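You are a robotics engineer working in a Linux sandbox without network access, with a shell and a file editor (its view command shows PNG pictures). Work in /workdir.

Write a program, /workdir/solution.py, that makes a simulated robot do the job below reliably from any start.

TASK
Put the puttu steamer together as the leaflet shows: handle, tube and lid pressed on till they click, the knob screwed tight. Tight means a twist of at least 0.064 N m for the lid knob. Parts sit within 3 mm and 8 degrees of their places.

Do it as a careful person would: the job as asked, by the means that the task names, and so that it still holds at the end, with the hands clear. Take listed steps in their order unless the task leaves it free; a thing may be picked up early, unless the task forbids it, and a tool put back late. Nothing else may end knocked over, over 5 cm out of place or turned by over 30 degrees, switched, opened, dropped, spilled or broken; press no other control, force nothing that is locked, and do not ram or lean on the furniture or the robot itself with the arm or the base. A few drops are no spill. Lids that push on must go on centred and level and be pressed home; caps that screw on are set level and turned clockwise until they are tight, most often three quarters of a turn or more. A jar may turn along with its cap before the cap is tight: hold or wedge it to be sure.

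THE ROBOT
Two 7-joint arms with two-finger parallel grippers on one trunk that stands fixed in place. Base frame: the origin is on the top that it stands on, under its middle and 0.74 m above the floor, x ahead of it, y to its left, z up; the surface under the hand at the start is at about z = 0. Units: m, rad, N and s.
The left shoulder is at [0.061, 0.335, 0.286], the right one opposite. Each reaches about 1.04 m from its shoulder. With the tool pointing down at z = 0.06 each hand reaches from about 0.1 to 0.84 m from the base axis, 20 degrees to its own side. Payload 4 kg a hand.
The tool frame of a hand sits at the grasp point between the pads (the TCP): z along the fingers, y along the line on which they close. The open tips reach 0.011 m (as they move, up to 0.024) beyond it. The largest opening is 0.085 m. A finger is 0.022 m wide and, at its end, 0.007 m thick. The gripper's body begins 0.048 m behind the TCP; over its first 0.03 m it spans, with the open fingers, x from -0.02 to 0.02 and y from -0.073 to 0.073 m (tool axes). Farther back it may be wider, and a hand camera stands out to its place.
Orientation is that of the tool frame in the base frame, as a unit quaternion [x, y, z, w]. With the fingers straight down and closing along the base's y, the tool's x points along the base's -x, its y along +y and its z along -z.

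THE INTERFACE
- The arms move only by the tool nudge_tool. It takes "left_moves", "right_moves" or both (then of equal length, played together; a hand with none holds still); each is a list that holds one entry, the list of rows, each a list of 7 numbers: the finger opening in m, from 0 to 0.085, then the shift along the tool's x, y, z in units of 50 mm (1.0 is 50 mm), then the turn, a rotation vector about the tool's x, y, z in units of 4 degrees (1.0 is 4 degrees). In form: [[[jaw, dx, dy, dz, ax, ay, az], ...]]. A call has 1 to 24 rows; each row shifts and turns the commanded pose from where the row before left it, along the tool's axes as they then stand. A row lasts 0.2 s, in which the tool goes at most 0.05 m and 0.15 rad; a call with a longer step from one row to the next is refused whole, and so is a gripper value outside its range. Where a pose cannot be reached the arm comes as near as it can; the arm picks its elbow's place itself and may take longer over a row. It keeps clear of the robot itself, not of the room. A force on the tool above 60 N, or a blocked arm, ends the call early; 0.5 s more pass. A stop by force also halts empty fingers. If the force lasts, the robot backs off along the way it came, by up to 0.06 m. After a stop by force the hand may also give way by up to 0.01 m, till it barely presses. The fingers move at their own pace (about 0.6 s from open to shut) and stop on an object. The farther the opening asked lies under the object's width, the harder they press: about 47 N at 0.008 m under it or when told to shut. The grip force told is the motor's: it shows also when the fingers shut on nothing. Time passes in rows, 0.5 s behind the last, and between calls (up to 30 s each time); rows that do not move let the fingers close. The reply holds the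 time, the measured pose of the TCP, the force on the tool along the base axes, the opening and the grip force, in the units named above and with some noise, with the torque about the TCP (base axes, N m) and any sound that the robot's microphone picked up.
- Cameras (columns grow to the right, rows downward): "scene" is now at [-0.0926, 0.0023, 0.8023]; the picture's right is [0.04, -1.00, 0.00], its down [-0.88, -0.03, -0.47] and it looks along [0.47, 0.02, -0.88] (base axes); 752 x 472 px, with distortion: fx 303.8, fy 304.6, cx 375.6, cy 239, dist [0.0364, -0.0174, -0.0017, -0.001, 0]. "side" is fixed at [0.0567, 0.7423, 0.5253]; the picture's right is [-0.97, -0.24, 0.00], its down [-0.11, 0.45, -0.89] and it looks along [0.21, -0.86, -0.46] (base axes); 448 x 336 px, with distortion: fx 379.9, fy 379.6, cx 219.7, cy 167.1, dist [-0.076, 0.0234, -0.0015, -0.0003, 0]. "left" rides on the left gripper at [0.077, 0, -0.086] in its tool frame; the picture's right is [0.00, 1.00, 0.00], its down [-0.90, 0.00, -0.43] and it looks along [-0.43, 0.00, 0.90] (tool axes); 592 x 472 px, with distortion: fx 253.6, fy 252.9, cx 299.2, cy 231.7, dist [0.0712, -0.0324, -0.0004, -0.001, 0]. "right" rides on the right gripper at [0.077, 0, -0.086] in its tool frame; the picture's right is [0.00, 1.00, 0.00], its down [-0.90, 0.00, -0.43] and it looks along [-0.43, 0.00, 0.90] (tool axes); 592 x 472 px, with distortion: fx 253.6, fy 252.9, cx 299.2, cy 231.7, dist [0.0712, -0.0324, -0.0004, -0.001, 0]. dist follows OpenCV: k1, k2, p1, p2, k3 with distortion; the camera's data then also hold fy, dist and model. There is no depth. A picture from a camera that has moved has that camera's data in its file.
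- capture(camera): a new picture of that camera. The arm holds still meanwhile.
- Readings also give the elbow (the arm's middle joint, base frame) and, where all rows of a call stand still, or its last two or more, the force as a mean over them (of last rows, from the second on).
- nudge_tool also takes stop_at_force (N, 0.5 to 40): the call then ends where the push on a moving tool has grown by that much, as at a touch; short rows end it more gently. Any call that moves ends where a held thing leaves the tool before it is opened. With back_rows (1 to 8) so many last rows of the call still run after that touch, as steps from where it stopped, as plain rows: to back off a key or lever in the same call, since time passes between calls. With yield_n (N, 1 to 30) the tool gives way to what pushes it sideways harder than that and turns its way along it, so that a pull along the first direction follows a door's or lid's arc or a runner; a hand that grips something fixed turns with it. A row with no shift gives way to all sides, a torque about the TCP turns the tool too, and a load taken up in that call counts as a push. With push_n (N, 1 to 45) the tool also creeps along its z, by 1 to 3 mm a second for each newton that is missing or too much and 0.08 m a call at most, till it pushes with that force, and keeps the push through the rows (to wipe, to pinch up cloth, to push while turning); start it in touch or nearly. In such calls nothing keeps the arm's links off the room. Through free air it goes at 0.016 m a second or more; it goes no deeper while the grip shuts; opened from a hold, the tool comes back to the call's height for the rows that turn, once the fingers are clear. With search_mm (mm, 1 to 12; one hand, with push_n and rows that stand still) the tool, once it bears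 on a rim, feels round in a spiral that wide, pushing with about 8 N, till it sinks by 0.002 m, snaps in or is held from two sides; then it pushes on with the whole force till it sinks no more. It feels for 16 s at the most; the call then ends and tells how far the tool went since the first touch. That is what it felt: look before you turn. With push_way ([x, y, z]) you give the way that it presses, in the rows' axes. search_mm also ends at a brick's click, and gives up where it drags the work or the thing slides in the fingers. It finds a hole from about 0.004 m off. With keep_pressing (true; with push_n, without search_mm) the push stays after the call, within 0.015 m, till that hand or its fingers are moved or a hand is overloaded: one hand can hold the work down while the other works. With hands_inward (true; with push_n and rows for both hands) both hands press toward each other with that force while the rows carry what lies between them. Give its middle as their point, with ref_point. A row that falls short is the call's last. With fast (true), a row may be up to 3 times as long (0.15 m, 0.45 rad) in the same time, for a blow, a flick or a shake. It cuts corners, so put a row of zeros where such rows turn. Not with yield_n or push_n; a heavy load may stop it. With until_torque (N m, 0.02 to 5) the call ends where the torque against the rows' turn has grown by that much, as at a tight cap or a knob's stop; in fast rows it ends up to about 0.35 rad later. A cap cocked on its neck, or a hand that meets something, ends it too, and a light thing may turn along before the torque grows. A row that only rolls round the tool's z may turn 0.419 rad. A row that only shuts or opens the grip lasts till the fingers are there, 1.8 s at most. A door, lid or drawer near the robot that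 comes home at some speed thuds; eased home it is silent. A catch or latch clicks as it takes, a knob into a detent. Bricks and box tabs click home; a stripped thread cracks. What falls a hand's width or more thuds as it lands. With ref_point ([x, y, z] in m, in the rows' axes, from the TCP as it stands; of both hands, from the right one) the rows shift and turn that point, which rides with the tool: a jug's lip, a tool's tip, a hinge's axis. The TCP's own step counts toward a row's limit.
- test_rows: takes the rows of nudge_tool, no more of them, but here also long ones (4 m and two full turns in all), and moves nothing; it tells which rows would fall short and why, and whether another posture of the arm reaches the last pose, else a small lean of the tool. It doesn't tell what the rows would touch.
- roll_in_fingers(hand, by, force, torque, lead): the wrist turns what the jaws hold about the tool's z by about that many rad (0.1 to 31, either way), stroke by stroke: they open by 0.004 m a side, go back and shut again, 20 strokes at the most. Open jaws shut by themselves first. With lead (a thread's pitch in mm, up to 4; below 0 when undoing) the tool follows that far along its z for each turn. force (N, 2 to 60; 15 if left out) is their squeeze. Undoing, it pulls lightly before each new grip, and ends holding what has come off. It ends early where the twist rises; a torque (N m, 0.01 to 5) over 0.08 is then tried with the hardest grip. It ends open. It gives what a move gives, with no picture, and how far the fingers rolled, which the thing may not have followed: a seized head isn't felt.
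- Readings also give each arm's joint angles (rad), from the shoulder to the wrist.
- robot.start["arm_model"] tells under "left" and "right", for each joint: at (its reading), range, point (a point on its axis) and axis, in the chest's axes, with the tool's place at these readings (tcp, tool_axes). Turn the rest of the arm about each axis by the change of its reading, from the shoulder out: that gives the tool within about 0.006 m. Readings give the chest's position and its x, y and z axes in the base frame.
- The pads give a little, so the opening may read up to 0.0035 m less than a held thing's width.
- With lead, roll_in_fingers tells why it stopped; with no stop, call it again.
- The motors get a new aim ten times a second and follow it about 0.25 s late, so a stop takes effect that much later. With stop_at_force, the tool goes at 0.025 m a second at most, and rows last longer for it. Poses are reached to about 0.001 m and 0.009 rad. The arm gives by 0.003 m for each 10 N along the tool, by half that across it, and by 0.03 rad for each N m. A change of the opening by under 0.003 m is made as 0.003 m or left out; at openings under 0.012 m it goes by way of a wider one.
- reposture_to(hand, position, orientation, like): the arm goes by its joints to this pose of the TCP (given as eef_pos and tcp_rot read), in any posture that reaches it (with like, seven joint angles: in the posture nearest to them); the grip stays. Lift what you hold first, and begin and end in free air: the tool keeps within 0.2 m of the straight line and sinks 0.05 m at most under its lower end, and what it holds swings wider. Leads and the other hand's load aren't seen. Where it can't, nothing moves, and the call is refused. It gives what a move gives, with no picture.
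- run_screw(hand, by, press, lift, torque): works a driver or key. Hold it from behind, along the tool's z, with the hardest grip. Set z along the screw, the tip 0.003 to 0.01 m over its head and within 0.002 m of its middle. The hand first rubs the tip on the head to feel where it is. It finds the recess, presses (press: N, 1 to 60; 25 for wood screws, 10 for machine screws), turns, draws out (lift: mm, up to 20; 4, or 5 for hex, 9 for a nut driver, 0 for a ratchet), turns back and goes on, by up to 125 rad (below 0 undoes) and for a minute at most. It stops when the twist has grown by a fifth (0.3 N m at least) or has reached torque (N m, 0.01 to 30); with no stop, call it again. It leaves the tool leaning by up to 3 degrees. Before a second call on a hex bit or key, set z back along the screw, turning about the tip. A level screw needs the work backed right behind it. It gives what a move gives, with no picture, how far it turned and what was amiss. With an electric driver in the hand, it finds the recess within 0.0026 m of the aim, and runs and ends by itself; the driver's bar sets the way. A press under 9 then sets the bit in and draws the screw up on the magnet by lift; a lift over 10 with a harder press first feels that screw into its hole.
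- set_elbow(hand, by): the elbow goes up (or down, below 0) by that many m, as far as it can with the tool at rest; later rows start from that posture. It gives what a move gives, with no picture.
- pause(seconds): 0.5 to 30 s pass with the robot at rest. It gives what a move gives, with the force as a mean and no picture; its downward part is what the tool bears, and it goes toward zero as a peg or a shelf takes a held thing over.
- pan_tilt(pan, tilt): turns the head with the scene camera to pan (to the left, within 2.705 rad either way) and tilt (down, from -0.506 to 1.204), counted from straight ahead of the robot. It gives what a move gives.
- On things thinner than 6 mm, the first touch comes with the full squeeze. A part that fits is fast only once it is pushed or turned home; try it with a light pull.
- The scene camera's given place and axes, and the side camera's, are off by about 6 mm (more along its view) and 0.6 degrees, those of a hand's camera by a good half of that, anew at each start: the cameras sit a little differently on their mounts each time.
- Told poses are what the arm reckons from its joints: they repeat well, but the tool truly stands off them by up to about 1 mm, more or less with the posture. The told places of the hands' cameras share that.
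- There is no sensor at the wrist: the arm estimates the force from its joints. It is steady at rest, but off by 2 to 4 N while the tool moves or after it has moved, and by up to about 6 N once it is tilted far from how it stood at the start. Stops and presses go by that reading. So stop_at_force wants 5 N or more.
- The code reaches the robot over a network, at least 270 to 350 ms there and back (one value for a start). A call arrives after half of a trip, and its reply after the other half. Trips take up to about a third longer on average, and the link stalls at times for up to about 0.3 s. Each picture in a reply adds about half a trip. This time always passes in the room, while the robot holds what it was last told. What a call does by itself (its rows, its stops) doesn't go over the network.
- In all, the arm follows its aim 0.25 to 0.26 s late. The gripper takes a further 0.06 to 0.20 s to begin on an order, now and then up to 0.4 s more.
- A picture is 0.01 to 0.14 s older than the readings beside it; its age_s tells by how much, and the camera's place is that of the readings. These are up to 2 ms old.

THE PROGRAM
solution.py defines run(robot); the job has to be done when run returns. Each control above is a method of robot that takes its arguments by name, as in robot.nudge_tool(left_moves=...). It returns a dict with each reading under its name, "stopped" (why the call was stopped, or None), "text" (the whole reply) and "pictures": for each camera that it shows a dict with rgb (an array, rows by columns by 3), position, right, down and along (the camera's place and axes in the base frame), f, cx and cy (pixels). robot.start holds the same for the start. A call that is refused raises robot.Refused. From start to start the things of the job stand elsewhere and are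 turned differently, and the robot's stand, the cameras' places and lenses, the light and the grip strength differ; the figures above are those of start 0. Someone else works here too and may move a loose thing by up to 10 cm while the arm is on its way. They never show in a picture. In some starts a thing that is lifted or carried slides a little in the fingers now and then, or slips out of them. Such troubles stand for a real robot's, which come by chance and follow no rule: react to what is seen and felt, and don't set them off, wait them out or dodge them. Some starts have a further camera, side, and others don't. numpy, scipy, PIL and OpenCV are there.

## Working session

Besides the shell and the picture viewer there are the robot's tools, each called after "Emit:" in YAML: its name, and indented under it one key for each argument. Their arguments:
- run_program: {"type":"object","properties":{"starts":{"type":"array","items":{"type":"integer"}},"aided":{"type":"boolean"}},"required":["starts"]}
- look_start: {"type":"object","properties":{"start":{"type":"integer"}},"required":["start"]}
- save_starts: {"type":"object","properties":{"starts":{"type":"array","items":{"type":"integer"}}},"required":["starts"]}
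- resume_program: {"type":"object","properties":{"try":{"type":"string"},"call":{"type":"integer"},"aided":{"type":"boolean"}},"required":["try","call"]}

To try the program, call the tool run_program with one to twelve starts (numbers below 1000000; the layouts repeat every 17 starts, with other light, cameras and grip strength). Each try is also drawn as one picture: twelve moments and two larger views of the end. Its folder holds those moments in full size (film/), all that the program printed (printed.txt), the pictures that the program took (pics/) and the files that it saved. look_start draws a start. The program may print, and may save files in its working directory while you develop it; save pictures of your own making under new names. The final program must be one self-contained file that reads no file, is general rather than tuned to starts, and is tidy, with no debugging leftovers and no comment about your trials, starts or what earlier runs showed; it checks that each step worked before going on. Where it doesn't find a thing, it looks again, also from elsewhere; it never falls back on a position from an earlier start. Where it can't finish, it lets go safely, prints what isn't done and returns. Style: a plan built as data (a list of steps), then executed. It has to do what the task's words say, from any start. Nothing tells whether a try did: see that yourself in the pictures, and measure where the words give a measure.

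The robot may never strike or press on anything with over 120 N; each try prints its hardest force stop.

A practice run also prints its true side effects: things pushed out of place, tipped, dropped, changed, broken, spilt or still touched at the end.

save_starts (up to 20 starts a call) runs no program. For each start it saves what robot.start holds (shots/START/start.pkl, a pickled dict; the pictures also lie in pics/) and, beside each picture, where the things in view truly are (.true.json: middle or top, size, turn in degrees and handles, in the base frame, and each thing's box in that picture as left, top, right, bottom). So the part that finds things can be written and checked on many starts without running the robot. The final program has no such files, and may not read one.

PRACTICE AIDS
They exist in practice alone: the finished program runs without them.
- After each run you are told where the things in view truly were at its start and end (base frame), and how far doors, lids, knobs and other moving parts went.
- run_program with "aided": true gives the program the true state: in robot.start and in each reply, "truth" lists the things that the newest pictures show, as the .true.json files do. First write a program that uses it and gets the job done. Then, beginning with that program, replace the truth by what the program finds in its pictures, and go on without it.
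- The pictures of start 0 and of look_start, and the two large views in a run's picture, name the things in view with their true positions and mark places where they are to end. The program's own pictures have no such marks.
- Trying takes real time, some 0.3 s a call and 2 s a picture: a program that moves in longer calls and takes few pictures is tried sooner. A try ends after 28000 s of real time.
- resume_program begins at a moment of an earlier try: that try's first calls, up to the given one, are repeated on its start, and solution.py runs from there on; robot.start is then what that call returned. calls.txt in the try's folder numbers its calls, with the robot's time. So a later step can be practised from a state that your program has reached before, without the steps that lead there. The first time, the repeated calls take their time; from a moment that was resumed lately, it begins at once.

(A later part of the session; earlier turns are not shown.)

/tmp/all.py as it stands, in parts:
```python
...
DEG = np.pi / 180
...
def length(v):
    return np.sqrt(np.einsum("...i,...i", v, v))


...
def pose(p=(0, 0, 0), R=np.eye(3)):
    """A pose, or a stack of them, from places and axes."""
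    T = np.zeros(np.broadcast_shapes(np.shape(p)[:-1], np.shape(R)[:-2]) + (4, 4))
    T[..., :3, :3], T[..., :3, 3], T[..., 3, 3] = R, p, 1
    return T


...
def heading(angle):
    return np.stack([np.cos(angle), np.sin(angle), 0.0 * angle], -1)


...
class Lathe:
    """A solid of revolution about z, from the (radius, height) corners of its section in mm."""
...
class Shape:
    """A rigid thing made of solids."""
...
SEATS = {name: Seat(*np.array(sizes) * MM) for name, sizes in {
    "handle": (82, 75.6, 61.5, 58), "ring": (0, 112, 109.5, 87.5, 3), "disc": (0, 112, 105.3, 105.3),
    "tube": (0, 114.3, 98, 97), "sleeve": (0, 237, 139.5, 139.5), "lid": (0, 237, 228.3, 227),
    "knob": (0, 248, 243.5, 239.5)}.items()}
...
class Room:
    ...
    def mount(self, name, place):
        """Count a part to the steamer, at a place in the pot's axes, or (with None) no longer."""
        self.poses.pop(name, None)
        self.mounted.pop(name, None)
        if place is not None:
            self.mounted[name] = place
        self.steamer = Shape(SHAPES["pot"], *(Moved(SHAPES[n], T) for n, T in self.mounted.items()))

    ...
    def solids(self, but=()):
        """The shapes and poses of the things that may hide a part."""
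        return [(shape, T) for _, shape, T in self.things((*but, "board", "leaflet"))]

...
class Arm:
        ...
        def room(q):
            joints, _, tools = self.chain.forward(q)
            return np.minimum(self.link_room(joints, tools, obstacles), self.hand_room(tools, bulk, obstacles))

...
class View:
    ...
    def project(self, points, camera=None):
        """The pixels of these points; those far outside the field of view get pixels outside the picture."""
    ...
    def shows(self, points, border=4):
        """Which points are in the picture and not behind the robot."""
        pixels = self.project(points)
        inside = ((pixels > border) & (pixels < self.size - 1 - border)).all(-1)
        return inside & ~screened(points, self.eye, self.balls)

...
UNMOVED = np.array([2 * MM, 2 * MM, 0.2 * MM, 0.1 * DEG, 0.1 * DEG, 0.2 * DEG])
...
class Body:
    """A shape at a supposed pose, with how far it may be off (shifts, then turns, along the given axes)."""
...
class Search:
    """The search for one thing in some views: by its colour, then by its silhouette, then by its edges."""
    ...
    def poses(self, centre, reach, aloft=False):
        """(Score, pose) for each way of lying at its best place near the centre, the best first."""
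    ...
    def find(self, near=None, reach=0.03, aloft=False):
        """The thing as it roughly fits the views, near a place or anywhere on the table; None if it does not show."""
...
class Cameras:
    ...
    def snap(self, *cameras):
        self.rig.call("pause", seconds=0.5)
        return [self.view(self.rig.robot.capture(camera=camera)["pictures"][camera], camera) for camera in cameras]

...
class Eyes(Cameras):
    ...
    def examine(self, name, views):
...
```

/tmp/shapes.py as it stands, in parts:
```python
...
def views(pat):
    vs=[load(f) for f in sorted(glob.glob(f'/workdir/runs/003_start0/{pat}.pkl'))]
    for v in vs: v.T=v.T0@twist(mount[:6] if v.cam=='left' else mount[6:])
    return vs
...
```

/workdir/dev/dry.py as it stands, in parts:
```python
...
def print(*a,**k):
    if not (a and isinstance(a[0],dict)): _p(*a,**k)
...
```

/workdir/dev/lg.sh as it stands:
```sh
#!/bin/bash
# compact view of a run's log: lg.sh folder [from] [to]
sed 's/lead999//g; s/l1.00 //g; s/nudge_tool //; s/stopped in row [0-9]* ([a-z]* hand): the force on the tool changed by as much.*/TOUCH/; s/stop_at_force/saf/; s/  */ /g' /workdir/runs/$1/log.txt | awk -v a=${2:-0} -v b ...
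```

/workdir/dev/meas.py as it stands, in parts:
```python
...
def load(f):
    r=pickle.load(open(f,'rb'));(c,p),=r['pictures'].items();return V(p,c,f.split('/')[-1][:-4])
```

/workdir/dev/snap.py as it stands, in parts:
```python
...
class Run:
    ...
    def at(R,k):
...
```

```bash
cd /workdir && cat src/i_fit.py src/h_view.py
```

```text
# ---------------------------------------------------------------- fitting shapes to the edges in pictures

LOOSE = np.array([0.02] * 3 + [0.4] * 3)
UPRIGHT = np.array([0.02, 0.02, 0.2 * MM, 0.1 * DEG, 0.1 * DEG, 0.4])
SLIDING = np.array([0.02, 0.02, 0.02, 0.1 * DEG, 0.1 * DEG, 0.4])
UNMOVED = np.array([2 * MM, 2 * MM, 0.2 * MM, 0.1 * DEG, 0.1 * DEG, 0.2 * DEG])
GRIPPED = np.array([4 * MM, 0.3 * MM, 4 * MM, 0.2 * DEG, 8 * DEG, 0.3 * DEG])
SHAKE = np.array([0.4 * MM] * 3 + [0.1 * DEG] * 3)
MOUNTING = np.array([4 * MM] * 3 + [0.6 * DEG] * 3)

Edges = namedtuple("Edges", "points ways spacing")
Trace = namedtuple("Trace", "points slopes misses clarity")


class Body:
    """A shape at a supposed pose, with how far it may be off (shifts, then turns, along the given axes)."""

    def __init__(self, shape, T, spread=LOOSE, axes=np.eye(3)):
        self.shape, self.T, self.spread, self.axes = shape, T, spread, axes
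        self.moved = np.zeros(6)
        self.evidence, self.support, self.weakest, self.likeness, self.lead = 0.0, 0.0, 0.0, 1.0, np.inf

    centre = property(lambda self: apply(self.T, self.shape.centre))
    likely = property(lambda self: self.support > 0.22 and self.likeness > 0.25)
    steady = property(lambda self: self.likely and self.weakest > 0.17)
    plain = property(lambda self: self.support > 0.3 and self.weakest > 0.18 and self.likeness > 0.25)
    sure = property(lambda self: self.plain and self.support > 0.4)

    def shift(self, step):
        middle = pose(self.centre, self.axes)
        self.T = middle @ twist(step) @ inverse(middle) @ self.T
        self.moved = self.moved + step

    def edges(self, view, others):
        """The edges that this view should show, in the shape's own axes."""
        eye = apply(inverse(self.T), view.eye)
        pixel = length(eye - self.shape.centre) / view.focal[0]
        pitch = MM * 1.5 ** np.ceil(np.log(max(2.5 * pixel, self.shape.radius / 40) / MM) / np.log(1.5))
        points, ways, normals = self.shape.edges(eye, pitch)
        keep = np.flatnonzero(~self.shape.hides(points + 0.5 * MM * normals, eye))
        keep = keep[view.shows(apply(self.T, points[keep]))]
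        for shape, T in others:
            back = inverse(T)
            keep = keep[~shape.hides(apply(back @ self.T, points[keep] + 0.7 * MM * normals[keep]), apply(back, view.eye))]
        return Edges(points[keep], ways[keep], pitch / pixel)


def trace(view, camera, T, edges, reach):
    """Pair each edge point with an edge of the picture within reach (pixels), measured across it."""
    points, ways = apply(T, edges.points), edges.ways @ T[:3, :3].T
    pixels = view.project(points, camera)
    along = view.project(points + 0.1 * MM * ways, camera) - pixels
    across = unit(along[:, ::-1] * (-1, 1))
    slopes = np.column_stack([np.sum((view.project(points + 0.1 * MM * axis, camera) - pixels) * across, 1)
                              for axis in np.eye(3)]) / (0.1 * MM)
    steps = np.arange(-reach - 1, reach + 1.1, 0.5)
    line = pixels[:, None] + across[:, None] * steps[:, None]
    colours = sum(view.sample(view.image, line + k * unit(along)[:, None], cv2.INTER_CUBIC, cv2.BORDER_REPLICATE)
                  for k in (-1, 0, 1)) / 3
    change = length(colours[:, 2:] - colours[:, :-2]) / view.contrast
    before, here, after = change[:, :-2], change[:, 1:-1], change[:, 2:]
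    peaks = (here >= before) & (here > after) & (here > 0.25)
    merit = peaks * np.sqrt(np.minimum(here, 3)) * np.exp(-2 * (steps[2:-2] / reach) ** 2)
    best = np.arange(len(points)), merit.argmax(1)
    a, b, c = before[best], here[best], after[best]
    misses = steps[2:-2][best[1]] + 0.25 * (a - c) / np.minimum(a - 2 * b + c, -1e-6)
    seen_side_on = np.minimum(length(along) / (0.1 * MM) / np.maximum(length(slopes), 1e-6), 1)
    return Trace(points, slopes, misses * peaks[best], np.minimum(b, 1) * peaks[best] * seen_side_on)


def leverage(t, centre, axes):
    """How far the traced points cross their edges for shifts along these axes and turns about the centre."""
    return np.c_[t.slopes @ axes, np.cross(t.points - centre, t.slopes) @ axes]


def fit(bodies, views, others=(), reaches=(6, 5, 4, 3, 2, 2), calibrate=False):
    """Move the bodies (and, to calibrate, the cameras' mounts) till their edges lie on the pictures' edges."""
    cameras = sorted({view.camera for view in views}) if calibrate else []
    first_shake, first_mount = len(bodies), len(bodies) + len(views)
    spread = np.array([body.spread for body in bodies] + [SHAKE] * len(views) + [MOUNTING] * len(cameras))
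    shakes, pairs = np.zeros((len(views), 6)), list(itertools.product(range(len(bodies)), range(len(views))))
    for turn_number, reach in enumerate(reaches):
        if turn_number % 3 == 0:
            edges = {(i, j): bodies[i].edges(views[j], [*others, *((b.shape, b.T) for b in bodies if b is not bodies[i])])
                     for i, j in pairs}
            edges = {pair: found for pair, found in edges.items() if len(found.points)}
        if not edges:
            return
        traces, rows = [], []
        for (i, j), found in edges.items():
            camera = views[j].pose @ twist(shakes[j])
            traces.append(t := trace(views[j], camera, bodies[i].T, found, reach))
            rows.append(J := np.zeros((len(t.points), len(spread), 6)))
            J[:, i] = leverage(t, bodies[i].centre, bodies[i].axes)
            J[:, first_shake + j] = -leverage(t, camera[:3, 3], camera[:3, :3])
            if calibrate:
                J[:, first_mount + cameras.index(views[j].camera)] = J[:, first_shake + j]
        J = np.vstack(rows).reshape(-1, spread.size) * spread.ravel()
        misses, clarity = (np.concatenate([getattr(t, name) for t in traces]) for name in ("misses", "clarity"))
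        mounts = [untwist(views[0].mounts[camera]) for camera in cameras]
        so_far = (np.vstack([*(body.moved for body in bodies), *shakes, *mounts]) / spread).ravel()
        step = np.zeros(spread.size)
        for width in np.geomspace(reach, max(reach / 4, 0.5), 5):
            weights = clarity / (1 + ((misses - J @ step) / width) ** 2) ** 2
            stiffness = (J.T * weights) @ J + np.eye(spread.size)
            step = np.linalg.solve(stiffness, J.T @ (weights * misses) - so_far)
        hits = clarity * np.exp(-((misses - J @ step) / 0.7) ** 2)
        step = step.reshape(-1, 6) * spread
        for body, d in zip(bodies, step):
            body.shift(d)
        shakes += step[first_shake:first_mount]
        for camera, d in zip(cameras, step[first_mount:]):
            views[0].mounts[camera] = views[0].mounts[camera] @ twist(d)
    hits = dict(zip(edges, np.split(hits, np.cumsum([len(t.points) for t in traces]))))
    for i, body in enumerate(bodies):
        mine = [(hits[i, j], edges[i, j].spacing) for j in range(len(views)) if (i, j) in edges]
        body.support = sum(h.sum() for h, _ in mine) / max(sum(len(h) for h, _ in mine), 20)
        body.weakest = min((h.mean() for h, _ in mine if len(h) > 25), default=body.support)
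        body.evidence = sum((h - 0.3).sum() * spacing for h, spacing in mine)


def strongest(bodies):
    return max(bodies, key=lambda body: body.evidence)


def best_fit(bodies, views, others=()):
    """Of several guesses at one thing, the one that ends up fitting best."""
    for body in bodies:
        fit([body], views, others)
    return strongest(bodies)


def polished(body, views, others=(), patience=8):
    """A fitted body, refitted from nudged poses for as long as that helps."""
    nudge = np.minimum(body.spread, 2.5 * MM * np.repeat([1, 1.5 / body.shape.radius], 3))
    dice, idle = np.random.default_rng(0), 0
    while idle < patience:
        trial = copy.copy(body)
        trial.shift(dice.normal(0, nudge))
        fit([trial], views, others)
        idle = 0 if trial.evidence > body.evidence + 3 + 0.02 * abs(body.evidence) else idle + 1
        body = strongest([body, trial])
    return body


# ---------------------------------------------------------------- pictures

class View:
    """A picture with its camera's data and the robot's balls as they then stood."""

    def __init__(self, picture, camera, told, mounts, balls):
        self.camera, self.told, self.mounts = camera, told, mounts
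        self.image = cv2.GaussianBlur(picture["rgb"].astype(np.float32), (0, 0), 0.6)
        self.size = np.array(self.image.shape[1::-1])
        self.focal = np.array([picture["f"], picture.get("fy", picture["f"])])
        self.centre = np.array([picture["cx"], picture["cy"]])
        self.lens = np.array(picture.get("dist", np.zeros(5)), float)
        self.balls = balls[length(balls[:, :3] - apply(told, -5 * MM * Z)) > balls[:, 3] + 16 * MM]

    pose = property(lambda self: self.told @ self.mounts[self.camera])
    eye = property(lambda self: self.pose[:3, 3])

    def project(self, points, camera=None):
        """The pixels of these points; those far outside the field of view get pixels outside the picture."""
        p = apply(inverse(self.pose if camera is None else camera), points)
        x, y = np.moveaxis(p[..., :2] / np.maximum(p[..., 2:], 1e-4), -1, 0)
        r = np.minimum(x * x + y * y, 2.5)
        k1, k2, p1, p2, k3 = self.lens
        gain = 1 + r * (k1 + r * (k2 + r * k3))
        x, y = np.clip(x, -2, 2), np.clip(y, -2, 2)
        bent = (x * gain + 2 * p1 * x * y + p2 * (r + 2 * x * x), y * gain + p1 * (r + 2 * y * y) + 2 * p2 * x * y)
        return np.stack(bent, -1) * self.focal + self.centre

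    def rays(self, pixels):
        K = np.array([[self.focal[0], 0, self.centre[0]], [0, self.focal[1], self.centre[1]], [0, 0, 1]])
        flat = cv2.undistortPoints(np.array(pixels, float).reshape(-1, 1, 2), K, self.lens).reshape(-1, 2)
        return unit(np.c_[flat, np.ones(len(flat))] @ self.pose[:3, :3].T)

    def onto(self, pixels, height):
        """Where the rays through these pixels meet a level plane."""
        rays = self.rays(pixels)
        return self.eye + rays * (height - self.eye[2]) / np.minimum(rays[:, 2:], -0.02)

    def shows(self, points, border=4):
        """Which points are in the picture and not behind the robot."""
        pixels = self.project(points)
        inside = ((pixels > border) & (pixels < self.size - 1 - border)).all(-1)
        return inside & ~screened(points, self.eye, self.balls)

    @staticmethod
    def sample(layer, pixels, way=cv2.INTER_LINEAR, border=cv2.BORDER_CONSTANT):
        return cv2.remap(layer, np.ascontiguousarray(pixels, np.float32), None, way, borderMode=border)

    def contrast(self):
        """The change of colour from pixel to pixel that makes a clear edge."""
        grain = np.median(length(np.diff(self.image[::4], axis=1)))
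        return max(0.1 * np.percentile(self.image[::4, ::4], 70), 5 * grain)

    def spread_out(self, measure):
        """A layer over the whole picture, from a measure taken at every third pixel."""
        pixels = np.stack(np.meshgrid(*(np.arange(1, side + 1, 3) for side in self.size)), -1)
        coarse = np.float32(measure(pixels.reshape(-1, 2))).reshape(pixels.shape[:2])
        return cv2.resize(coarse, None, fx=3, fy=3)[:self.size[1], :self.size[0]]

    def unmasked(self):
        """One where the picture shows something other than the robot."""
        offsets = self.balls[:, :3] - self.eye
        cones = np.cos(np.arcsin(np.minimum((self.balls[:, 3] + 3 * MM) / length(offsets), 0.9)) + 0.015)
        axes = np.float32(unit(offsets) / cones[:, None]).T
        return self.spread_out(lambda pixels: (np.float32(self.rays(pixels)) @ axes).max(1) < 1)

    def within(self, low, high):
        """One where the picture looks onto the table's plane between two corners."""
        def inside(pixels):
            places = self.onto(pixels, 0)[:, :2]
            return ((places > low) & (places < high)).all(1)
        return self.spread_out(inside)

    def cover(self, shape, T):
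        """One inside the rough outline of a shape."""
        layer = np.zeros(self.size[::-1], np.float32)
        for corners in shape.corners:
            hull = cv2.convexHull(np.int32(np.round(self.project(apply(T, corners)))))
            cv2.fillConvexPoly(layer, hull, 1)
            cv2.polylines(layer, [hull], True, 1, 4)
        return layer

    def finishes(self):
        """For each finish, how much each pixel looks like it; the table's green sets the white balance."""
        red, green, blue = np.moveaxis(np.log(cv2.GaussianBlur(self.image, (0, 0), 0.6) + 4), -1, 0)
        pink, warm, light = (red + blue) / 2 - green, (red - blue) / 2, (red + green + blue) / 3
        table = (self.unmasked * self.within((0, -0.55), (0.65, 0.6)) > 0.9) & (warm < 0.15)
        table = table & (pink < np.percentile(pink[table], 10) + 0.04) if table.sum() > 500 else pink < -0.08
        pink, warm, light = (layer - np.median(layer[table]) if table.any() else layer for layer in (pink, warm, light))
        cool, grey, red = 1 - ramp(warm, 0.13, 0.2), ramp(pink, 0.04, 0.09), pink + warm
        brown = (1 - cool) * ramp(red - 0.3 * light, 0.5, 0.62)
        ground = (1 - cool * grey) * (1 - brown) * self.unmasked
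        shade = blurred(ground * light, 24) + 0.02 * np.average(light, weights=ground + 1e-6)
        light = light - shade / (blurred(ground, 24) + 0.02)
        orange = ramp(red + 0.25 * np.minimum(light, 0), 0.46, 0.58)
        found = {"table": cool * (1 - grey), "orange": orange, "brown": brown * (1 - 0.4 * orange),
                 "board": (1 - cool) * (1 - brown) * ramp(light, -1.0, -0.6), "paper": cool * grey,
                 "steel": cool * grey * (0.5 + 0.5 * ramp(light, -0.7, -0.3)),
                 "black": np.maximum(cool * grey * (0.5 + 0.5 * ramp(-light, 0.0, 0.35)),
                                     ramp(-light, 0.8, 1.2) * (1 - ramp(red, 0.38, 0.48)))}
        return {name: np.float32(layer) for name, layer in found.items()}


def ramp(x, low, high):
    return np.clip((x - low) / (high - low), 0, 1)


def blurred(layer, width):
    small = cv2.resize(np.float32(layer), None, fx=0.25, fy=0.25, interpolation=cv2.INTER_AREA)
    return cv2.resize(cv2.GaussianBlur(small, (0, 0), width / 4), layer.shape[::-1])


def screened(points, eye, balls, margin=1.5 * MM):
    """Which points have one of the balls between them and the eye."""
    centres, way = balls[:, :3] - eye, points - eye
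    along = np.clip(unit(way) @ centres.T, 0, length(way)[:, None])
    off = np.sum(centres ** 2, 1) - 2 * along * (unit(way) @ centres.T) + along ** 2
    return (off < (balls[:, 3] + margin) ** 2).any(1)
```

```bash
cd /workdir && W=170 dev/lg.sh 033_start29 365 378; W=150 dev/lg.sh 033_start29 0 60 | grep "find\|=====" ; export OMP_NUM_THREADS=1; cat > /tmp/v1.py <<'EOF'
exec(open('/workdir/dev/snap.py').read())
R=Run('033_start29')
j,s,a=R.at(53)
v=j.search.views[0]
t=s['truth']['disc'];print(t)
uv=v.project(np.array([t['centre']]))[0];print(uv, v.shows(np.array([t['centre']])))
L=j.search.layers[0]
im=v.rgb.copy();cv2.circle(im,tuple(np.int32(uv)),18,(255,0,0),1)
lay=np.dstack([L[...,0]*255,L[...,1]*80,L[...,0]*0]).astype(np.uint8)
Image.fromarray(np.vstack([im,lay])).save('/tmp/a.png')
EOF
python /tmp/v1.py
```

```text
365 737 meas #110 disc 2 -> disc s0.30 w0.28 l0.48 ev6 lead72 @[ 343. -298. 35.6] e[ 170. -624. 16.6] tilt 14.8/25.0
365 737 !! TROUBLE the disc is nowhere to be seen
365 737 PRINT lay the steam disc on the neck: the disc is nowhere to be seen
365 737 recover cpu157
365 737 locate pot cpu157
368 744 meas #111 pot 1 -> pot s0.61 w0.61 ev474 @[244.2 59.5 56.7] e[-0.9 1.1] yaw+0.1
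371 750 meas #112 pot 2 -> pot s0.53 w0.47 ev719 @[244.3 59.4 56.7] e[-0.9 1. ] yaw+0.0
371 750 locate disc cpu162
371 750 inspect disc cpu162
377 761 examine #113 disc cpu163
377 761 . pot s0.49 w0.47 ev579 @[244.6 59.4 56.7] e[-0.6 1.1] yaw+0.1 2
377 761 . pot s0.48 w0.46 ev525 @[244.6 59.4 56.7] e[-0.6 1.1] yaw+0.1 | disc s0.42 w0.39 ev76 @[250.2 1. 116.6] e[ 77.2 -325. 97.6] tilt 2.5/25.0 2
377 761 . pot s0.48 w0.44 ev477 @[244.6 59.4 56.7] e[-0.5 1.1] yaw+0.1 | disc s0.22 w0.16 ev-59 @[251.2 0.8 120.2] e[ 78.2 -325.2 101.2] tilt 10.2/25.0 2
377 761 = True [ 0. 0. 105.3]
377 761 ===== set the tube over the neck cpu163
377 761 locate tube cpu163
377 761 inspect tube cpu163
 0 0 ===== survey the table cpu0
 3 3 find #0 leaflet 3 -> leaflet s0.43 w0.22 l0.69 ev72 @[ 557.5 -181.3 132.5] 
 3 3 find #1 pot 3 -> pot s0.32 w0.19 l0.52 ev13 @[246.9 17.6 56. ] e[-4.6 6.5] yaw-7.9
 3 3 find #2 tube 3 -> tube s0.27 w0.17 l0.58 ev-32 @[401.3 175.9 36.6] e[0.3 3.9 1.6] tilt 90.4/98.0
 7 9 ===== keep the tube from rolling away cpu5
 7 9 ===== calibrate the cameras cpu5
 57 106 find #12 leaflet 9 -> leaflet s0.57 w0.55 ev152 @[ 554.4 -183.5 132.5] 
 57 106 find #13 tube 9 -> tube s0.47 w0.39 l0.55 ev360 @[401.3 172.3 35.9] e[0.3 0.3 0.9] tilt 98.0/98.0
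 57 106 find #14 ring 9 -> ring s0.63 w0.53 l0.68 ev654 @[294.9 174. 14.4] e[-0.1 1. -0.6] tilt 0.7/0.0
 57 106 find #15 sleeve 9 -> sleeve s0.65 w0.56 l0.77 ev679 @[ 269.1 -221.8 38.1] e[ 0.1 -2.8 -0.9] tilt 0.1/0.0
 57 106 find #16 handle 9 -> handle s0.59 w0.50 l0.60 ev576 @[ 170. -211.9 21.2] e[-1. -0.9 0.2] tilt 0.4/0.0
 57 106 find #17 disc 9 -> disc s0.28 w0.23 l0.61 ev-14 @[ 326.9 -305.1 25.7] e[ 153.9 -631.1 6.7] tilt 8.4/25.0
 57 106 find #18 lid 9 -> lid s0.22 w0.18 l0.28 ev-95 @[177.2 328.4 23.4] e[-155.8 630.4 2.4] tilt 38.4/0.0
 57 106 find #19 knob 9 -> knob s0.41 w0.48 l0.34 ev26 @[ 249.7 -322.7 15.9] e[ 2.7 -4.7 -5.1] tilt 67.7/0.0
 57 106 ===== make room for the handle cpu66
 57 106 ===== set the handle on its tab cpu66
{'name': 'steam disc', 'centre': [0.173, 0.326, 0.019], 'size': [0.045, 0.045, 0.025], 'yaw': -51.0, 'tilt': 25, 'foot_top_z': [-0.006, 0.044], 'at': 226}
[236.54 285.79] [ True]
```

View /tmp/a.png

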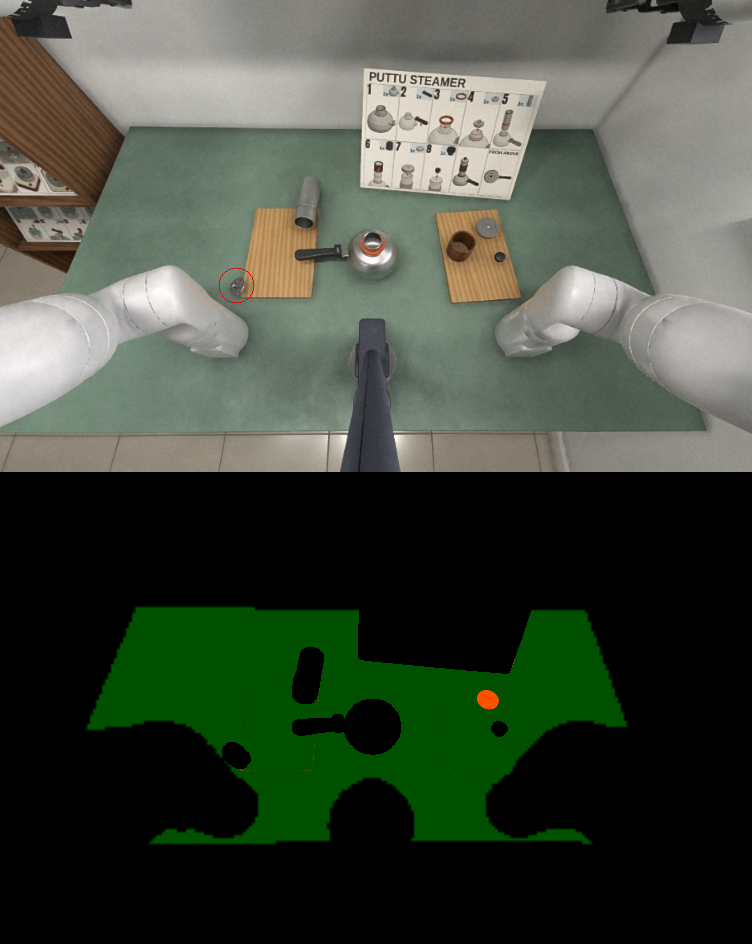

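```bash
cd /workdir && export OMP_NUM_THREADS=1 OPENBLAS_NUM_THREADS=1; cat > dev/exam.py <<'EOF'
"""Seat check on recorded views: the part that is there, and the next one that is not."""
exec(open('/workdir/dev/snap.py').read())
ORDER=['handle','ring','disc','tube','sleeve','lid','knob']
_fit=fit;calls=[]
def fit(bodies,*a,**k):
    _fit(bodies,*a,**k);calls.append(bodies)
out=[]
for folder in sys.argv[2:]:
    R=Run(folder)
    for k,s in enumerate(R.snaps):
        if s['what']!='examine': continue
        name=s['args'][0]
        for probe in (name,*ORDER[ORDER.index(name)+1:][:1]):
            j,s,a=R.at(k);t=s['truth']
            def on(n): 
                c=np.array(t['pot']['centre'])-0.0115*heading(t['pot']['yaw']*DEG);return n in t and t[n]['centre'][2]>0.06 and length((np.array(t[n]['centre'])-c)[:2])<(0.14 if n=='handle' else 0.01)
            if probe!=name:
                if not on(name): continue
                j.room.mount(name,pose((SEATS[name].out,0,SEATS[name].home)))
            calls.clear();r=j.eyes.examine(probe,a[1])
            ev=[sum(b.evidence for b in c) for c in calls];best=1+int(np.argmax(ev[1:]));p=calls[best][1]
            out.append((folder,k,probe,on(probe),r,ev[best]-ev[0],p.evidence,p.support,p.weakest,calls[0][0].support,calls[best][0].support))
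pickle.dump(out,open(sys.argv[1],'wb'))
EOF
(timeout 570 python dev/exam.py /tmp/x1.pkl $(ls runs | grep "^033" ) & timeout 570 python dev/exam.py /tmp/x2.pkl $(ls runs | grep "^03[12]"); wait)
cat > /tmp/xs.py <<'EOF'
import pickle,numpy as np
o=pickle.load(open('/tmp/x1.pkl','rb'))+pickle.load(open('/tmp/x2.pkl','rb'))
for n in ['handle','ring','disc','tube','sleeve','lid','knob']:
    for on in (True,False):
        r=[x for x in o if x[2]==n and x[3]==on]
        if r: print(n,on,len(r),'said on',sum(x[4] for x in r),'gain',sorted(round(x[5]) for x in r)[::1 if on else -1][:8],'ev',sorted(round(x[6]) for x in r)[::1 if on else -1][:5],'sup',sorted(round(float(x[7]),2) for x in r)[::1 if on else -1][:5])
for x in o:
    if x[3]!=x[4]: print(x[:5],np.round(x[5:],2))
EOF
python /tmp/xs.py
```

```text
handle True 39 said on 39 gain [155, 180, 209, 216, 217, 237, 239, 268] ev [89, 123, 165, 173, 175] sup [0.38, 0.39, 0.44, 0.44, 0.44]
handle False 4 said on 0 gain [-198, -267, -303, -309] ev [-180, -255, -258, -294] sup [0.13, 0.12, 0.11, 0.09]
ring True 32 said on 32 gain [93, 110, 115, 148, 149, 150, 151, 159] ev [69, 74, 87, 111, 117] sup [0.51, 0.51, 0.56, 0.56, 0.57]
ring False 39 said on 0 gain [170, 161, 149, 129, 110, 78, 53, 49] ev [164, 154, 151, 141, 121] sup [0.72, 0.68, 0.65, 0.6, 0.57]
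disc True 16 said on 15 gain [147, 156, 167, 169, 171, 174, 178, 180] ev [95, 95, 96, 110, 116] sup [0.43, 0.46, 0.46, 0.48, 0.49]
disc False 33 said on 16 gain [89, 61, 54, 52, 42, 27, 26, 24] ev [99, 96, 76, 74, 67] sup [0.45, 0.44, 0.42, 0.42, 0.41]
tube True 18 said on 17 gain [224, 235, 328, 358, 440, 446, 464, 476] ev [147, 160, 164, 190, 262] sup [0.42, 0.42, 0.46, 0.48, 0.49]
tube False 17 said on 0 gain [-181, -218, -233, -241, -255, -256, -271, -277] ev [-74, -100, -103, -106, -115] sup [0.24, 0.24, 0.23, 0.21, 0.21]
sleeve True 16 said on 16 gain [192, 204, 260, 290, 302, 312, 313, 316] ev [104, 143, 165, 168, 171] sup [0.42, 0.5, 0.51, 0.52, 0.53]
sleeve False 21 said on 0 gain [0, -11, -26, -28, -58, -59, -79, -86] ev [9, 0, -13, -15, -16] sup [0.31, 0.29, 0.28, 0.28, 0.27]
lid True 16 said on 16 gain [224, 244, 261, 276, 290, 309, 319, 329] ev [125, 141, 144, 165, 181] sup [0.43, 0.43, 0.46, 0.46, 0.46]
lid False 17 said on 0 gain [-32, -90, -100, -118, -121, -125, -132, -137] ev [-10, -77, -78, -80, -82] sup [0.29, 0.22, 0.22, 0.22, 0.21]
knob True 30 said on 30 gain [61, 71, 82, 84, 108, 114, 118, 119] ev [42, 49, 57, 61, 69] sup [0.38, 0.4, 0.42, 0.43, 0.45]
knob False 16 said on 0 gain [-43, -46, -51, -53, -60, -67, -69, -73] ev [-41, -48, -48, -50, -51] sup [0.21, 0.21, 0.21, 0.21, 0.19]
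('033_start20', 44, 'disc', False, True) [19.22 25.86  0.35  0.31  0.42  0.42]
('033_start24', 56, 'disc', False, True) [54.21 98.7   0.45  0.43  0.49  0.49]
('033_start27', 45, 'disc', False, True) [11.01 15.98  0.33  0.21  0.4   0.4 ]
('033_start29', 45, 'disc', False, True) [14.39 11.39  0.33  0.18  0.37  0.38]
('033_start29', 113, 'disc', False, True) [22.58 76.31  0.42  0.39  0.49  0.48]
('033_start48', 49, 'disc', False, True) [22.02 22.53  0.34  0.18  0.34  0.34]
('033_start48', 51, 'disc', False, True) [13.72 63.16  0.4   0.4   0.44  0.43]
('033_start48', 69, 'tube', np.True_, False) [3.2792e+02 1.6386e+02 4.9000e-01 3.7000e-01 3.1000e-01 4.0000e-01]
('031_start4', 78, 'disc', False, True) [ 7.11 55.48  0.39  0.33  0.5   0.5 ]
('032_start22', 73, 'disc', False, True) [41.89 14.69  0.31  0.26  0.35  0.37]
('032_start26', 63, 'disc', False, True) [27.41 17.37  0.32  0.25  0.4   0.42]
('032_start26', 65, 'disc', False, True) [ 9.98 55.68  0.39  0.3   0.48  0.48]
('032_start28', 67, 'disc', False, True) [51.97 25.28  0.33  0.24  0.33  0.35]
('032_start28', 69, 'disc', False, True) [89.06 96.25  0.44  0.43  0.44  0.45]
('032_start33', 48, 'disc', False, True) [ 9.96 42.68  0.37  0.31  0.45  0.45]
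('032_start33', 60, 'disc', np.True_, False) [214.94 144.22   0.51   0.22   0.39   0.43]
('032_start40', 45, 'disc', False, True) [8.11 5.44 0.32 0.19 0.35 0.36]
('032_start40', 47, 'disc', False, True) [ 8.75 74.32  0.42  0.42  0.51  0.51]
```

```bash
cd /workdir && export OMP_NUM_THREADS=1 OPENBLAS_NUM_THREADS=1; cat > dev/surv.py <<'EOF'
"""The first search for all parts, on recorded views, in a given order."""
exec(open('/workdir/dev/snap.py').read())
order=sys.argv[1].split(',')
for folder in sys.argv[2:]:
    R=Run(folder)
    ks=[k for k,s in enumerate(R.snaps) if s['what']=='find' and s['extra'][0]=='ring' and len(s['extra'][1][1])>=9]
    if not ks: continue
    j,s,a=R.at(ks[0]);views=j.search.views;out=[]
    for n in order:
        j.room.poses.pop(n,None)
    for n in order:
        b=Search(j.room,n,views).find()
        if b and b.likely: j.room.poses[n]=b.T
        e=length(b.centre-s['truth'][n]['centre'])*1e3 if b else -1
        out.append(f"{n} {e:.0f} s{b.support:.2f} l{b.likeness:.2f}"+('' if b.likely else '?')+(' WRONG' if e>20 else '') if b else n+' None')
    print(folder,' | '.join(out),flush=True)
EOF
(timeout 570 python dev/surv.py ring,sleeve,handle,lid,disc,knob $(ls runs | grep "^03[123]") > /tmp/s1.txt & timeout 570 python dev/surv.py ring,sleeve,handle,disc,lid,knob $(ls runs | grep "^03[123]") > /tmp/s2.txt; wait); cut -d'|' -f4- /tmp/s1.txt | paste <(cut -d' ' -f1 /tmp/s1.txt) - ; echo; grep "WRONG\|?\|None" /tmp/s2.txt; echo; grep "WRONG\|?\|None" /tmp/s1.txt
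```

```text
031_start34	 lid 7 s0.25 l0.68 | disc 3 s0.49 l0.63 | knob 4 s0.28 l0.66
031_start4	 lid 2 s0.41 l0.53 | disc 3 s0.37 l0.47 | knob 2 s0.62 l0.59
032_start19	 lid 1 s0.30 l0.70 | disc 6 s0.48 l0.62 | knob 4 s0.41 l0.45
032_start22	 lid 4 s0.31 l0.54 | disc 3 s0.45 l0.67 | knob 108 s0.31 l0.17? WRONG
032_start25	 lid 501 s0.22 l0.57? WRONG | disc 1 s0.55 l0.73 | knob 3 s0.53 l0.65
032_start26	 lid 6 s0.27 l0.75 | disc 1 s0.52 l0.76 | knob 4 s0.32 l0.54
032_start28	 lid 3 s0.29 l0.58 | disc 2 s0.41 l0.66 | knob 4 s0.30 l0.58
032_start31	 lid 7 s0.36 l0.53 | disc 2 s0.51 l0.63 | knob 2 s0.46 l0.55
032_start33	 lid 3 s0.59 l0.54 | disc 5 s0.35 l0.50 | knob 4 s0.35 l0.49
032_start40	 lid 5 s0.27 l0.53 | disc 3 s0.46 l0.58 | knob 1 s0.67 l0.66
033_start20	 lid 2 s0.58 l0.61 | disc 2 s0.53 l0.67 | knob 4 s0.33 l0.62
033_start24	 lid 2 s0.49 l0.57 | disc 3 s0.45 l0.67 | knob 6 s0.40 l0.56
033_start27	 lid 1 s0.40 l0.60 | disc 1 s0.45 l0.63 | knob 4 s0.32 l0.45
033_start29	 lid 6 s0.28 l0.77 | disc 2 s0.37 l0.53 | knob 3 s0.57 l0.41
033_start30	 lid 3 s0.57 l0.53 | disc 4 s0.49 l0.72 | knob 4 s0.46 l0.64
033_start32	 lid 3 s0.37 l0.53 | disc 1 s0.57 l0.79 | knob 4 s0.33 l0.51
033_start42	 lid 1 s0.42 l0.44 | disc 1 s0.54 l0.76 | knob 2 s0.58 l0.64
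033_start48	 lid 2 s0.45 l0.54 | disc 4 s0.48 l0.63 | knob 4 s0.45 l0.53

032_start22 ring 1 s0.68 l0.67 | sleeve 3 s0.62 l0.67 | handle 1 s0.54 l0.61 | disc 3 s0.45 l0.67 | lid 4 s0.31 l0.54 | knob 108 s0.31 l0.17? WRONG
033_start29 ring 1 s0.63 l0.68 | sleeve 3 s0.65 l0.77 | handle 1 s0.59 l0.62 | disc 650 s0.28 l0.61 WRONG | lid 649 s0.22 l0.28 WRONG | knob 7 s0.41 l0.34

032_start22 ring 1 s0.68 l0.67 | sleeve 3 s0.62 l0.67 | handle 1 s0.54 l0.61 | lid 4 s0.31 l0.54 | disc 3 s0.45 l0.67 | knob 108 s0.31 l0.17? WRONG
032_start25 ring 2 s0.51 l0.57 | sleeve 3 s0.55 l0.77 | handle 1 s0.57 l0.61 | lid 501 s0.22 l0.57? WRONG | disc 1 s0.55 l0.73 | knob 3 s0.53 l0.65
```

```bash
cd /workdir && W=170 dev/lg.sh 033_start42 0 130 | grep -v "find.*\(sleeve\|ring\|handle\|disc\|lid\|knob\)" | head -60
```

```text
 0 0 ===== survey the table cpu0
 3 3 find #0 leaflet 3 -> leaflet s0.33 w0.09 l0.67 ev9 @[628.5 -83.2 132.5] 
 3 3 find #1 pot 3 -> pot s0.22 w0.19 l0.58 ev-165 @[315.9 -78.2 56. ] e[ 7.9 -6.8] yaw-3.3
 3 3 find #2 tube 3 -> tube s0.44 w0.27 l0.38 ev118 @[409.2 149.8 35.6] e[-0.8 -0.2 -2.4] tilt 90.6/91.0
 3 3 PRINT survey the table: the pot or the leaflet does not show
 3 3 recover cpu6
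 13 30 find #6 leaflet 1 -> leaflet s0.55 w0.55 l0.54 ev79 @[645.3 -99.7 132.5] 
 13 30 find #7 pot 1 -> pot s0.49 w0.49 l0.54 ev99 @[321.2 -86.9 56. ] e[ 13.2 -15.1] yaw-0.9
 13 30 find #8 tube 1 -> tube s0.50 w0.50 l0.53 ev63 @[433.1 136.9 33.5] e[ 23.1 -13.1 -4.5] tilt 88.2/91.0
 13 30 stirs #12 tube cpu7
 17 33 = False
 17 33 ===== keep the tube from rolling away cpu7
 17 33 ===== calibrate the cameras cpu7
 17 33 calibrate cpu7
 62 128 meas #13 pot 8 -> pot s0.28 w0.04 l0.46 ev-252 lead381 @[ 383.9 -112.4 56. ] e[ 86.7 -17.5] yaw-68.9
 62 128 . pot s0.29 w0.02 l0.46 ev-176 lead381 @[ 383.5 -112.6 56.2] e[ 86.4 -17.7] yaw-69.6 9
 62 128 meas #14 pot 8 -> pot s0.31 w0.02 l0.46 ev24 @[ 383.9 -112.4 56.6] e[ 86.8 -17.7] yaw-69.8
 62 128 . pot s0.29 w0.02 l0.46 ev-169 @[ 383.5 -112.7 56.3] e[ 86.4 -17.9] yaw-69.6 9
 62 128 !! TROUBLE the views of the pot do not agree
 62 128 PRINT calibrate the cameras: the views of the pot do not agree
 62 128 recover cpu44
 65 162 find #15 leaflet 1 -> leaflet s0.70 w0.70 ev125 @[635.4 -85.8 132.5] 
 65 162 find #16 pot 1 -> pot s0.49 w0.49 l0.52 ev99 @[ 305.4 -113.5 56. ] e[ 1.4 -7.4] yaw+0.3
 65 162 find #17 tube 1 -> tube s0.50 w0.50 l0.52 ev64 @[422.6 146.4 23.9] e[ 12.6 -3.6 -14.1] tilt 88.2/91.0
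 65 162 stirs #21 tube cpu45
 69 165 = False
 69 165 calibrate cpu45
116 265 meas #22 pot 8 -> pot s0.39 w0.25 l0.63 ev1044 @[ 304.1 -105.6 56.4] e[-0. 0.5] yaw+0.7
116 265 . pot s0.47 w0.41 l0.63 ev2125 @[ 303.8 -106.5 56.2] e[-0.3 -0.5] yaw+0.5 9
116 265 meas #23 pot 8 -> pot s0.48 w0.41 ev2061 @[ 303.8 -106.4 56.2] e[-0.3 -0.4] yaw+0.5
116 265 . pot s0.47 w0.40 ev2126 @[ 303.8 -106.5 56.3] e[-0.3 -0.4] yaw+0.5 9
116 265 mounts ('scene', array([-4. , 2.2, -2.6, -0.7, -0.6, -0.9])) ('left', array([ 0.8, -1.4, -1.5, -0.3, -0.2, 0.2])) ('right', array([-0.8, -2.7, 4.7, 0.1, 0. , -0.1
116 265 find #27 leaflet 9 -> leaflet s0.63 w0.58 l0.66 ev266 @[621.3 -76.2 132.5] 
116 265 find #28 tube 9 -> tube s0.50 w0.44 l0.59 ev386 @[410.5 151.2 37.9] e[ 0.5 1.2 -0.1] tilt 91.7/91.0
116 265 ===== make room for the handle cpu104
116 265 turn 0
116 265 ===== set the handle on its tab cpu104
116 265 locate handle cpu104
120 301 meas #35 handle 1 -> handle s0.54 w0.54 l0.56 ev174 lead54 @[ 303.6 -239.8 21.1] e[-0.4 0.2 0.1] tilt 0.3/0.0
123 307 meas #36 handle 2 -> handle s0.54 w0.54 l0.60 ev326 lead103 @[ 303.9 -240.4 21.4] e[-0.1 -0.4 0.4] tilt 1.5/0.0
123 307 find #37 pot 2 -> pot s0.36 w0.31 l0.58 ev148 @[ 303.6 -106.2 56.2] e[-0.6 -0.2] yaw+0.8
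123 307 meas #38 sleeve 2 -> sleeve s0.49 w0.43 l0.57 ev191 @[ 442.6 -276.3 39.2] e[ 0.6 -0.3 0.2] tilt 0.2/0.0
128 318 confirm #40 handle cpu110
128 318 . handle s0.53 w0.52 ev442 @[ 303.6 -240.1 21.4] e[-0.4 -0.1 0.4] tilt 0.7/0.0 3
130 322 > right {'saf': 9} z 43.2 F [-0.6 -0.8 0.6] w 46.0 {}
```

```bash
cd /workdir && export OMP_NUM_THREADS=1 OPENBLAS_NUM_THREADS=1; cat > dev/exam2.py <<'EOF'
exec(open('/workdir/dev/snap.py').read())
STEM=Shape(Lathe([(0,12),(6,12),(6,25),(0,25)]))
_fit=fit;calls=[]
def fit(bodies,*a,**k):
    _fit(bodies,*a,**k);calls.append(bodies)
out=[];ims=[]
for folder in sys.argv[2:]:
    R=Run(folder)
    for k,s in enumerate(R.snaps):
        if s['what']!='examine' or s['args'][0] not in ('ring','disc'): continue
        j,s,a=R.at(k);t=s['truth'];c=np.array(t['pot']['centre'])-0.0115*heading(t['pot']['yaw']*DEG)
        on=t['disc']['centre'][2]>0.06 and length((np.array(t['disc']['centre'])-c)[:2])<0.01
        j.room.mount('ring',pose((0,0,SEATS['ring'].home)))
        calls.clear();r=j.eyes.examine('disc',a[1])
        ev=[sum(b.evidence for b in c) for c in calls];best=1+int(np.argmax(ev[1:]));p=calls[best][1]
        b=Body(STEM,p.T,UNMOVED/10);fit([b],a[1],j.room.solids(but=('pot',)),(2,))
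        out.append((bool(on),round(float(b.support),2),round(float(b.weakest),2),round(ev[best]-ev[0]),folder[2:],k))
pickle.dump(out,open(sys.argv[1],'wb'))
EOF
(timeout 570 python dev/exam2.py /tmp/x1.pkl $(ls runs | grep "^033" ) & timeout 570 python dev/exam2.py /tmp/x2.pkl $(ls runs | grep "^03[12]"); wait)
python -c "
import pickle
o=pickle.load(open('/tmp/x1.pkl','rb'))+pickle.load(open('/tmp/x2.pkl','rb'))
print(sorted(x[1:4] for x in o if x[0]));print(sorted(x[1:4] for x in o if not x[0])[::-1])"
```

```text
[(0.32, 0.19, 215), (0.32, 0.24, 169), (0.33, 0.32, 156), (0.33, 0.32, 232), (0.34, 0.29, 178), (0.34, 0.3, 147), (0.38, 0.32, 171), (0.39, 0.32, 224), (0.4, 0.37, 167), (0.4, 0.38, 231), (0.41, 0.31, 180), (0.41, 0.39, 195), (0.44, 0.29, 201), (0.44, 0.36, 203), (0.46, 0.38, 232), (0.5, 0.48, 174)]
[(0.19, 0.13, -4), (0.18, 0.14, 10), (0.17, 0.17, 14), (0.17, 0.17, -27), (0.17, 0.16, 14), (0.17, 0.14, 42), (0.17, 0.14, -4), (0.17, 0.13, 7), (0.17, 0.1, 19), (0.16, 0.13, 10), (0.16, 0.12, 9), (0.15, 0.12, 61), (0.15, 0.12, -30), (0.14, 0.12, 26), (0.14, 0.12, 22), (0.14, 0.09, 27), (0.13, 0.13, 23), (0.13, 0.12, 11), (0.13, 0.11, -18), (0.13, 0.1, 89), (0.13, 0.1, 54), (0.13, 0.08, 8), (0.13, 0.06, -3), (0.12, 0.1, -9), (0.12, 0.09, -19), (0.12, 0.07, -8), (0.12, 0.05, -2), (0.11, 0.1, -11), (0.11, 0.09, -24), (0.1, 0.09, 52), (0.1, 0.05, 24), (0.08, 0.04, -5), (0.08, 0.02, -4)]
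```

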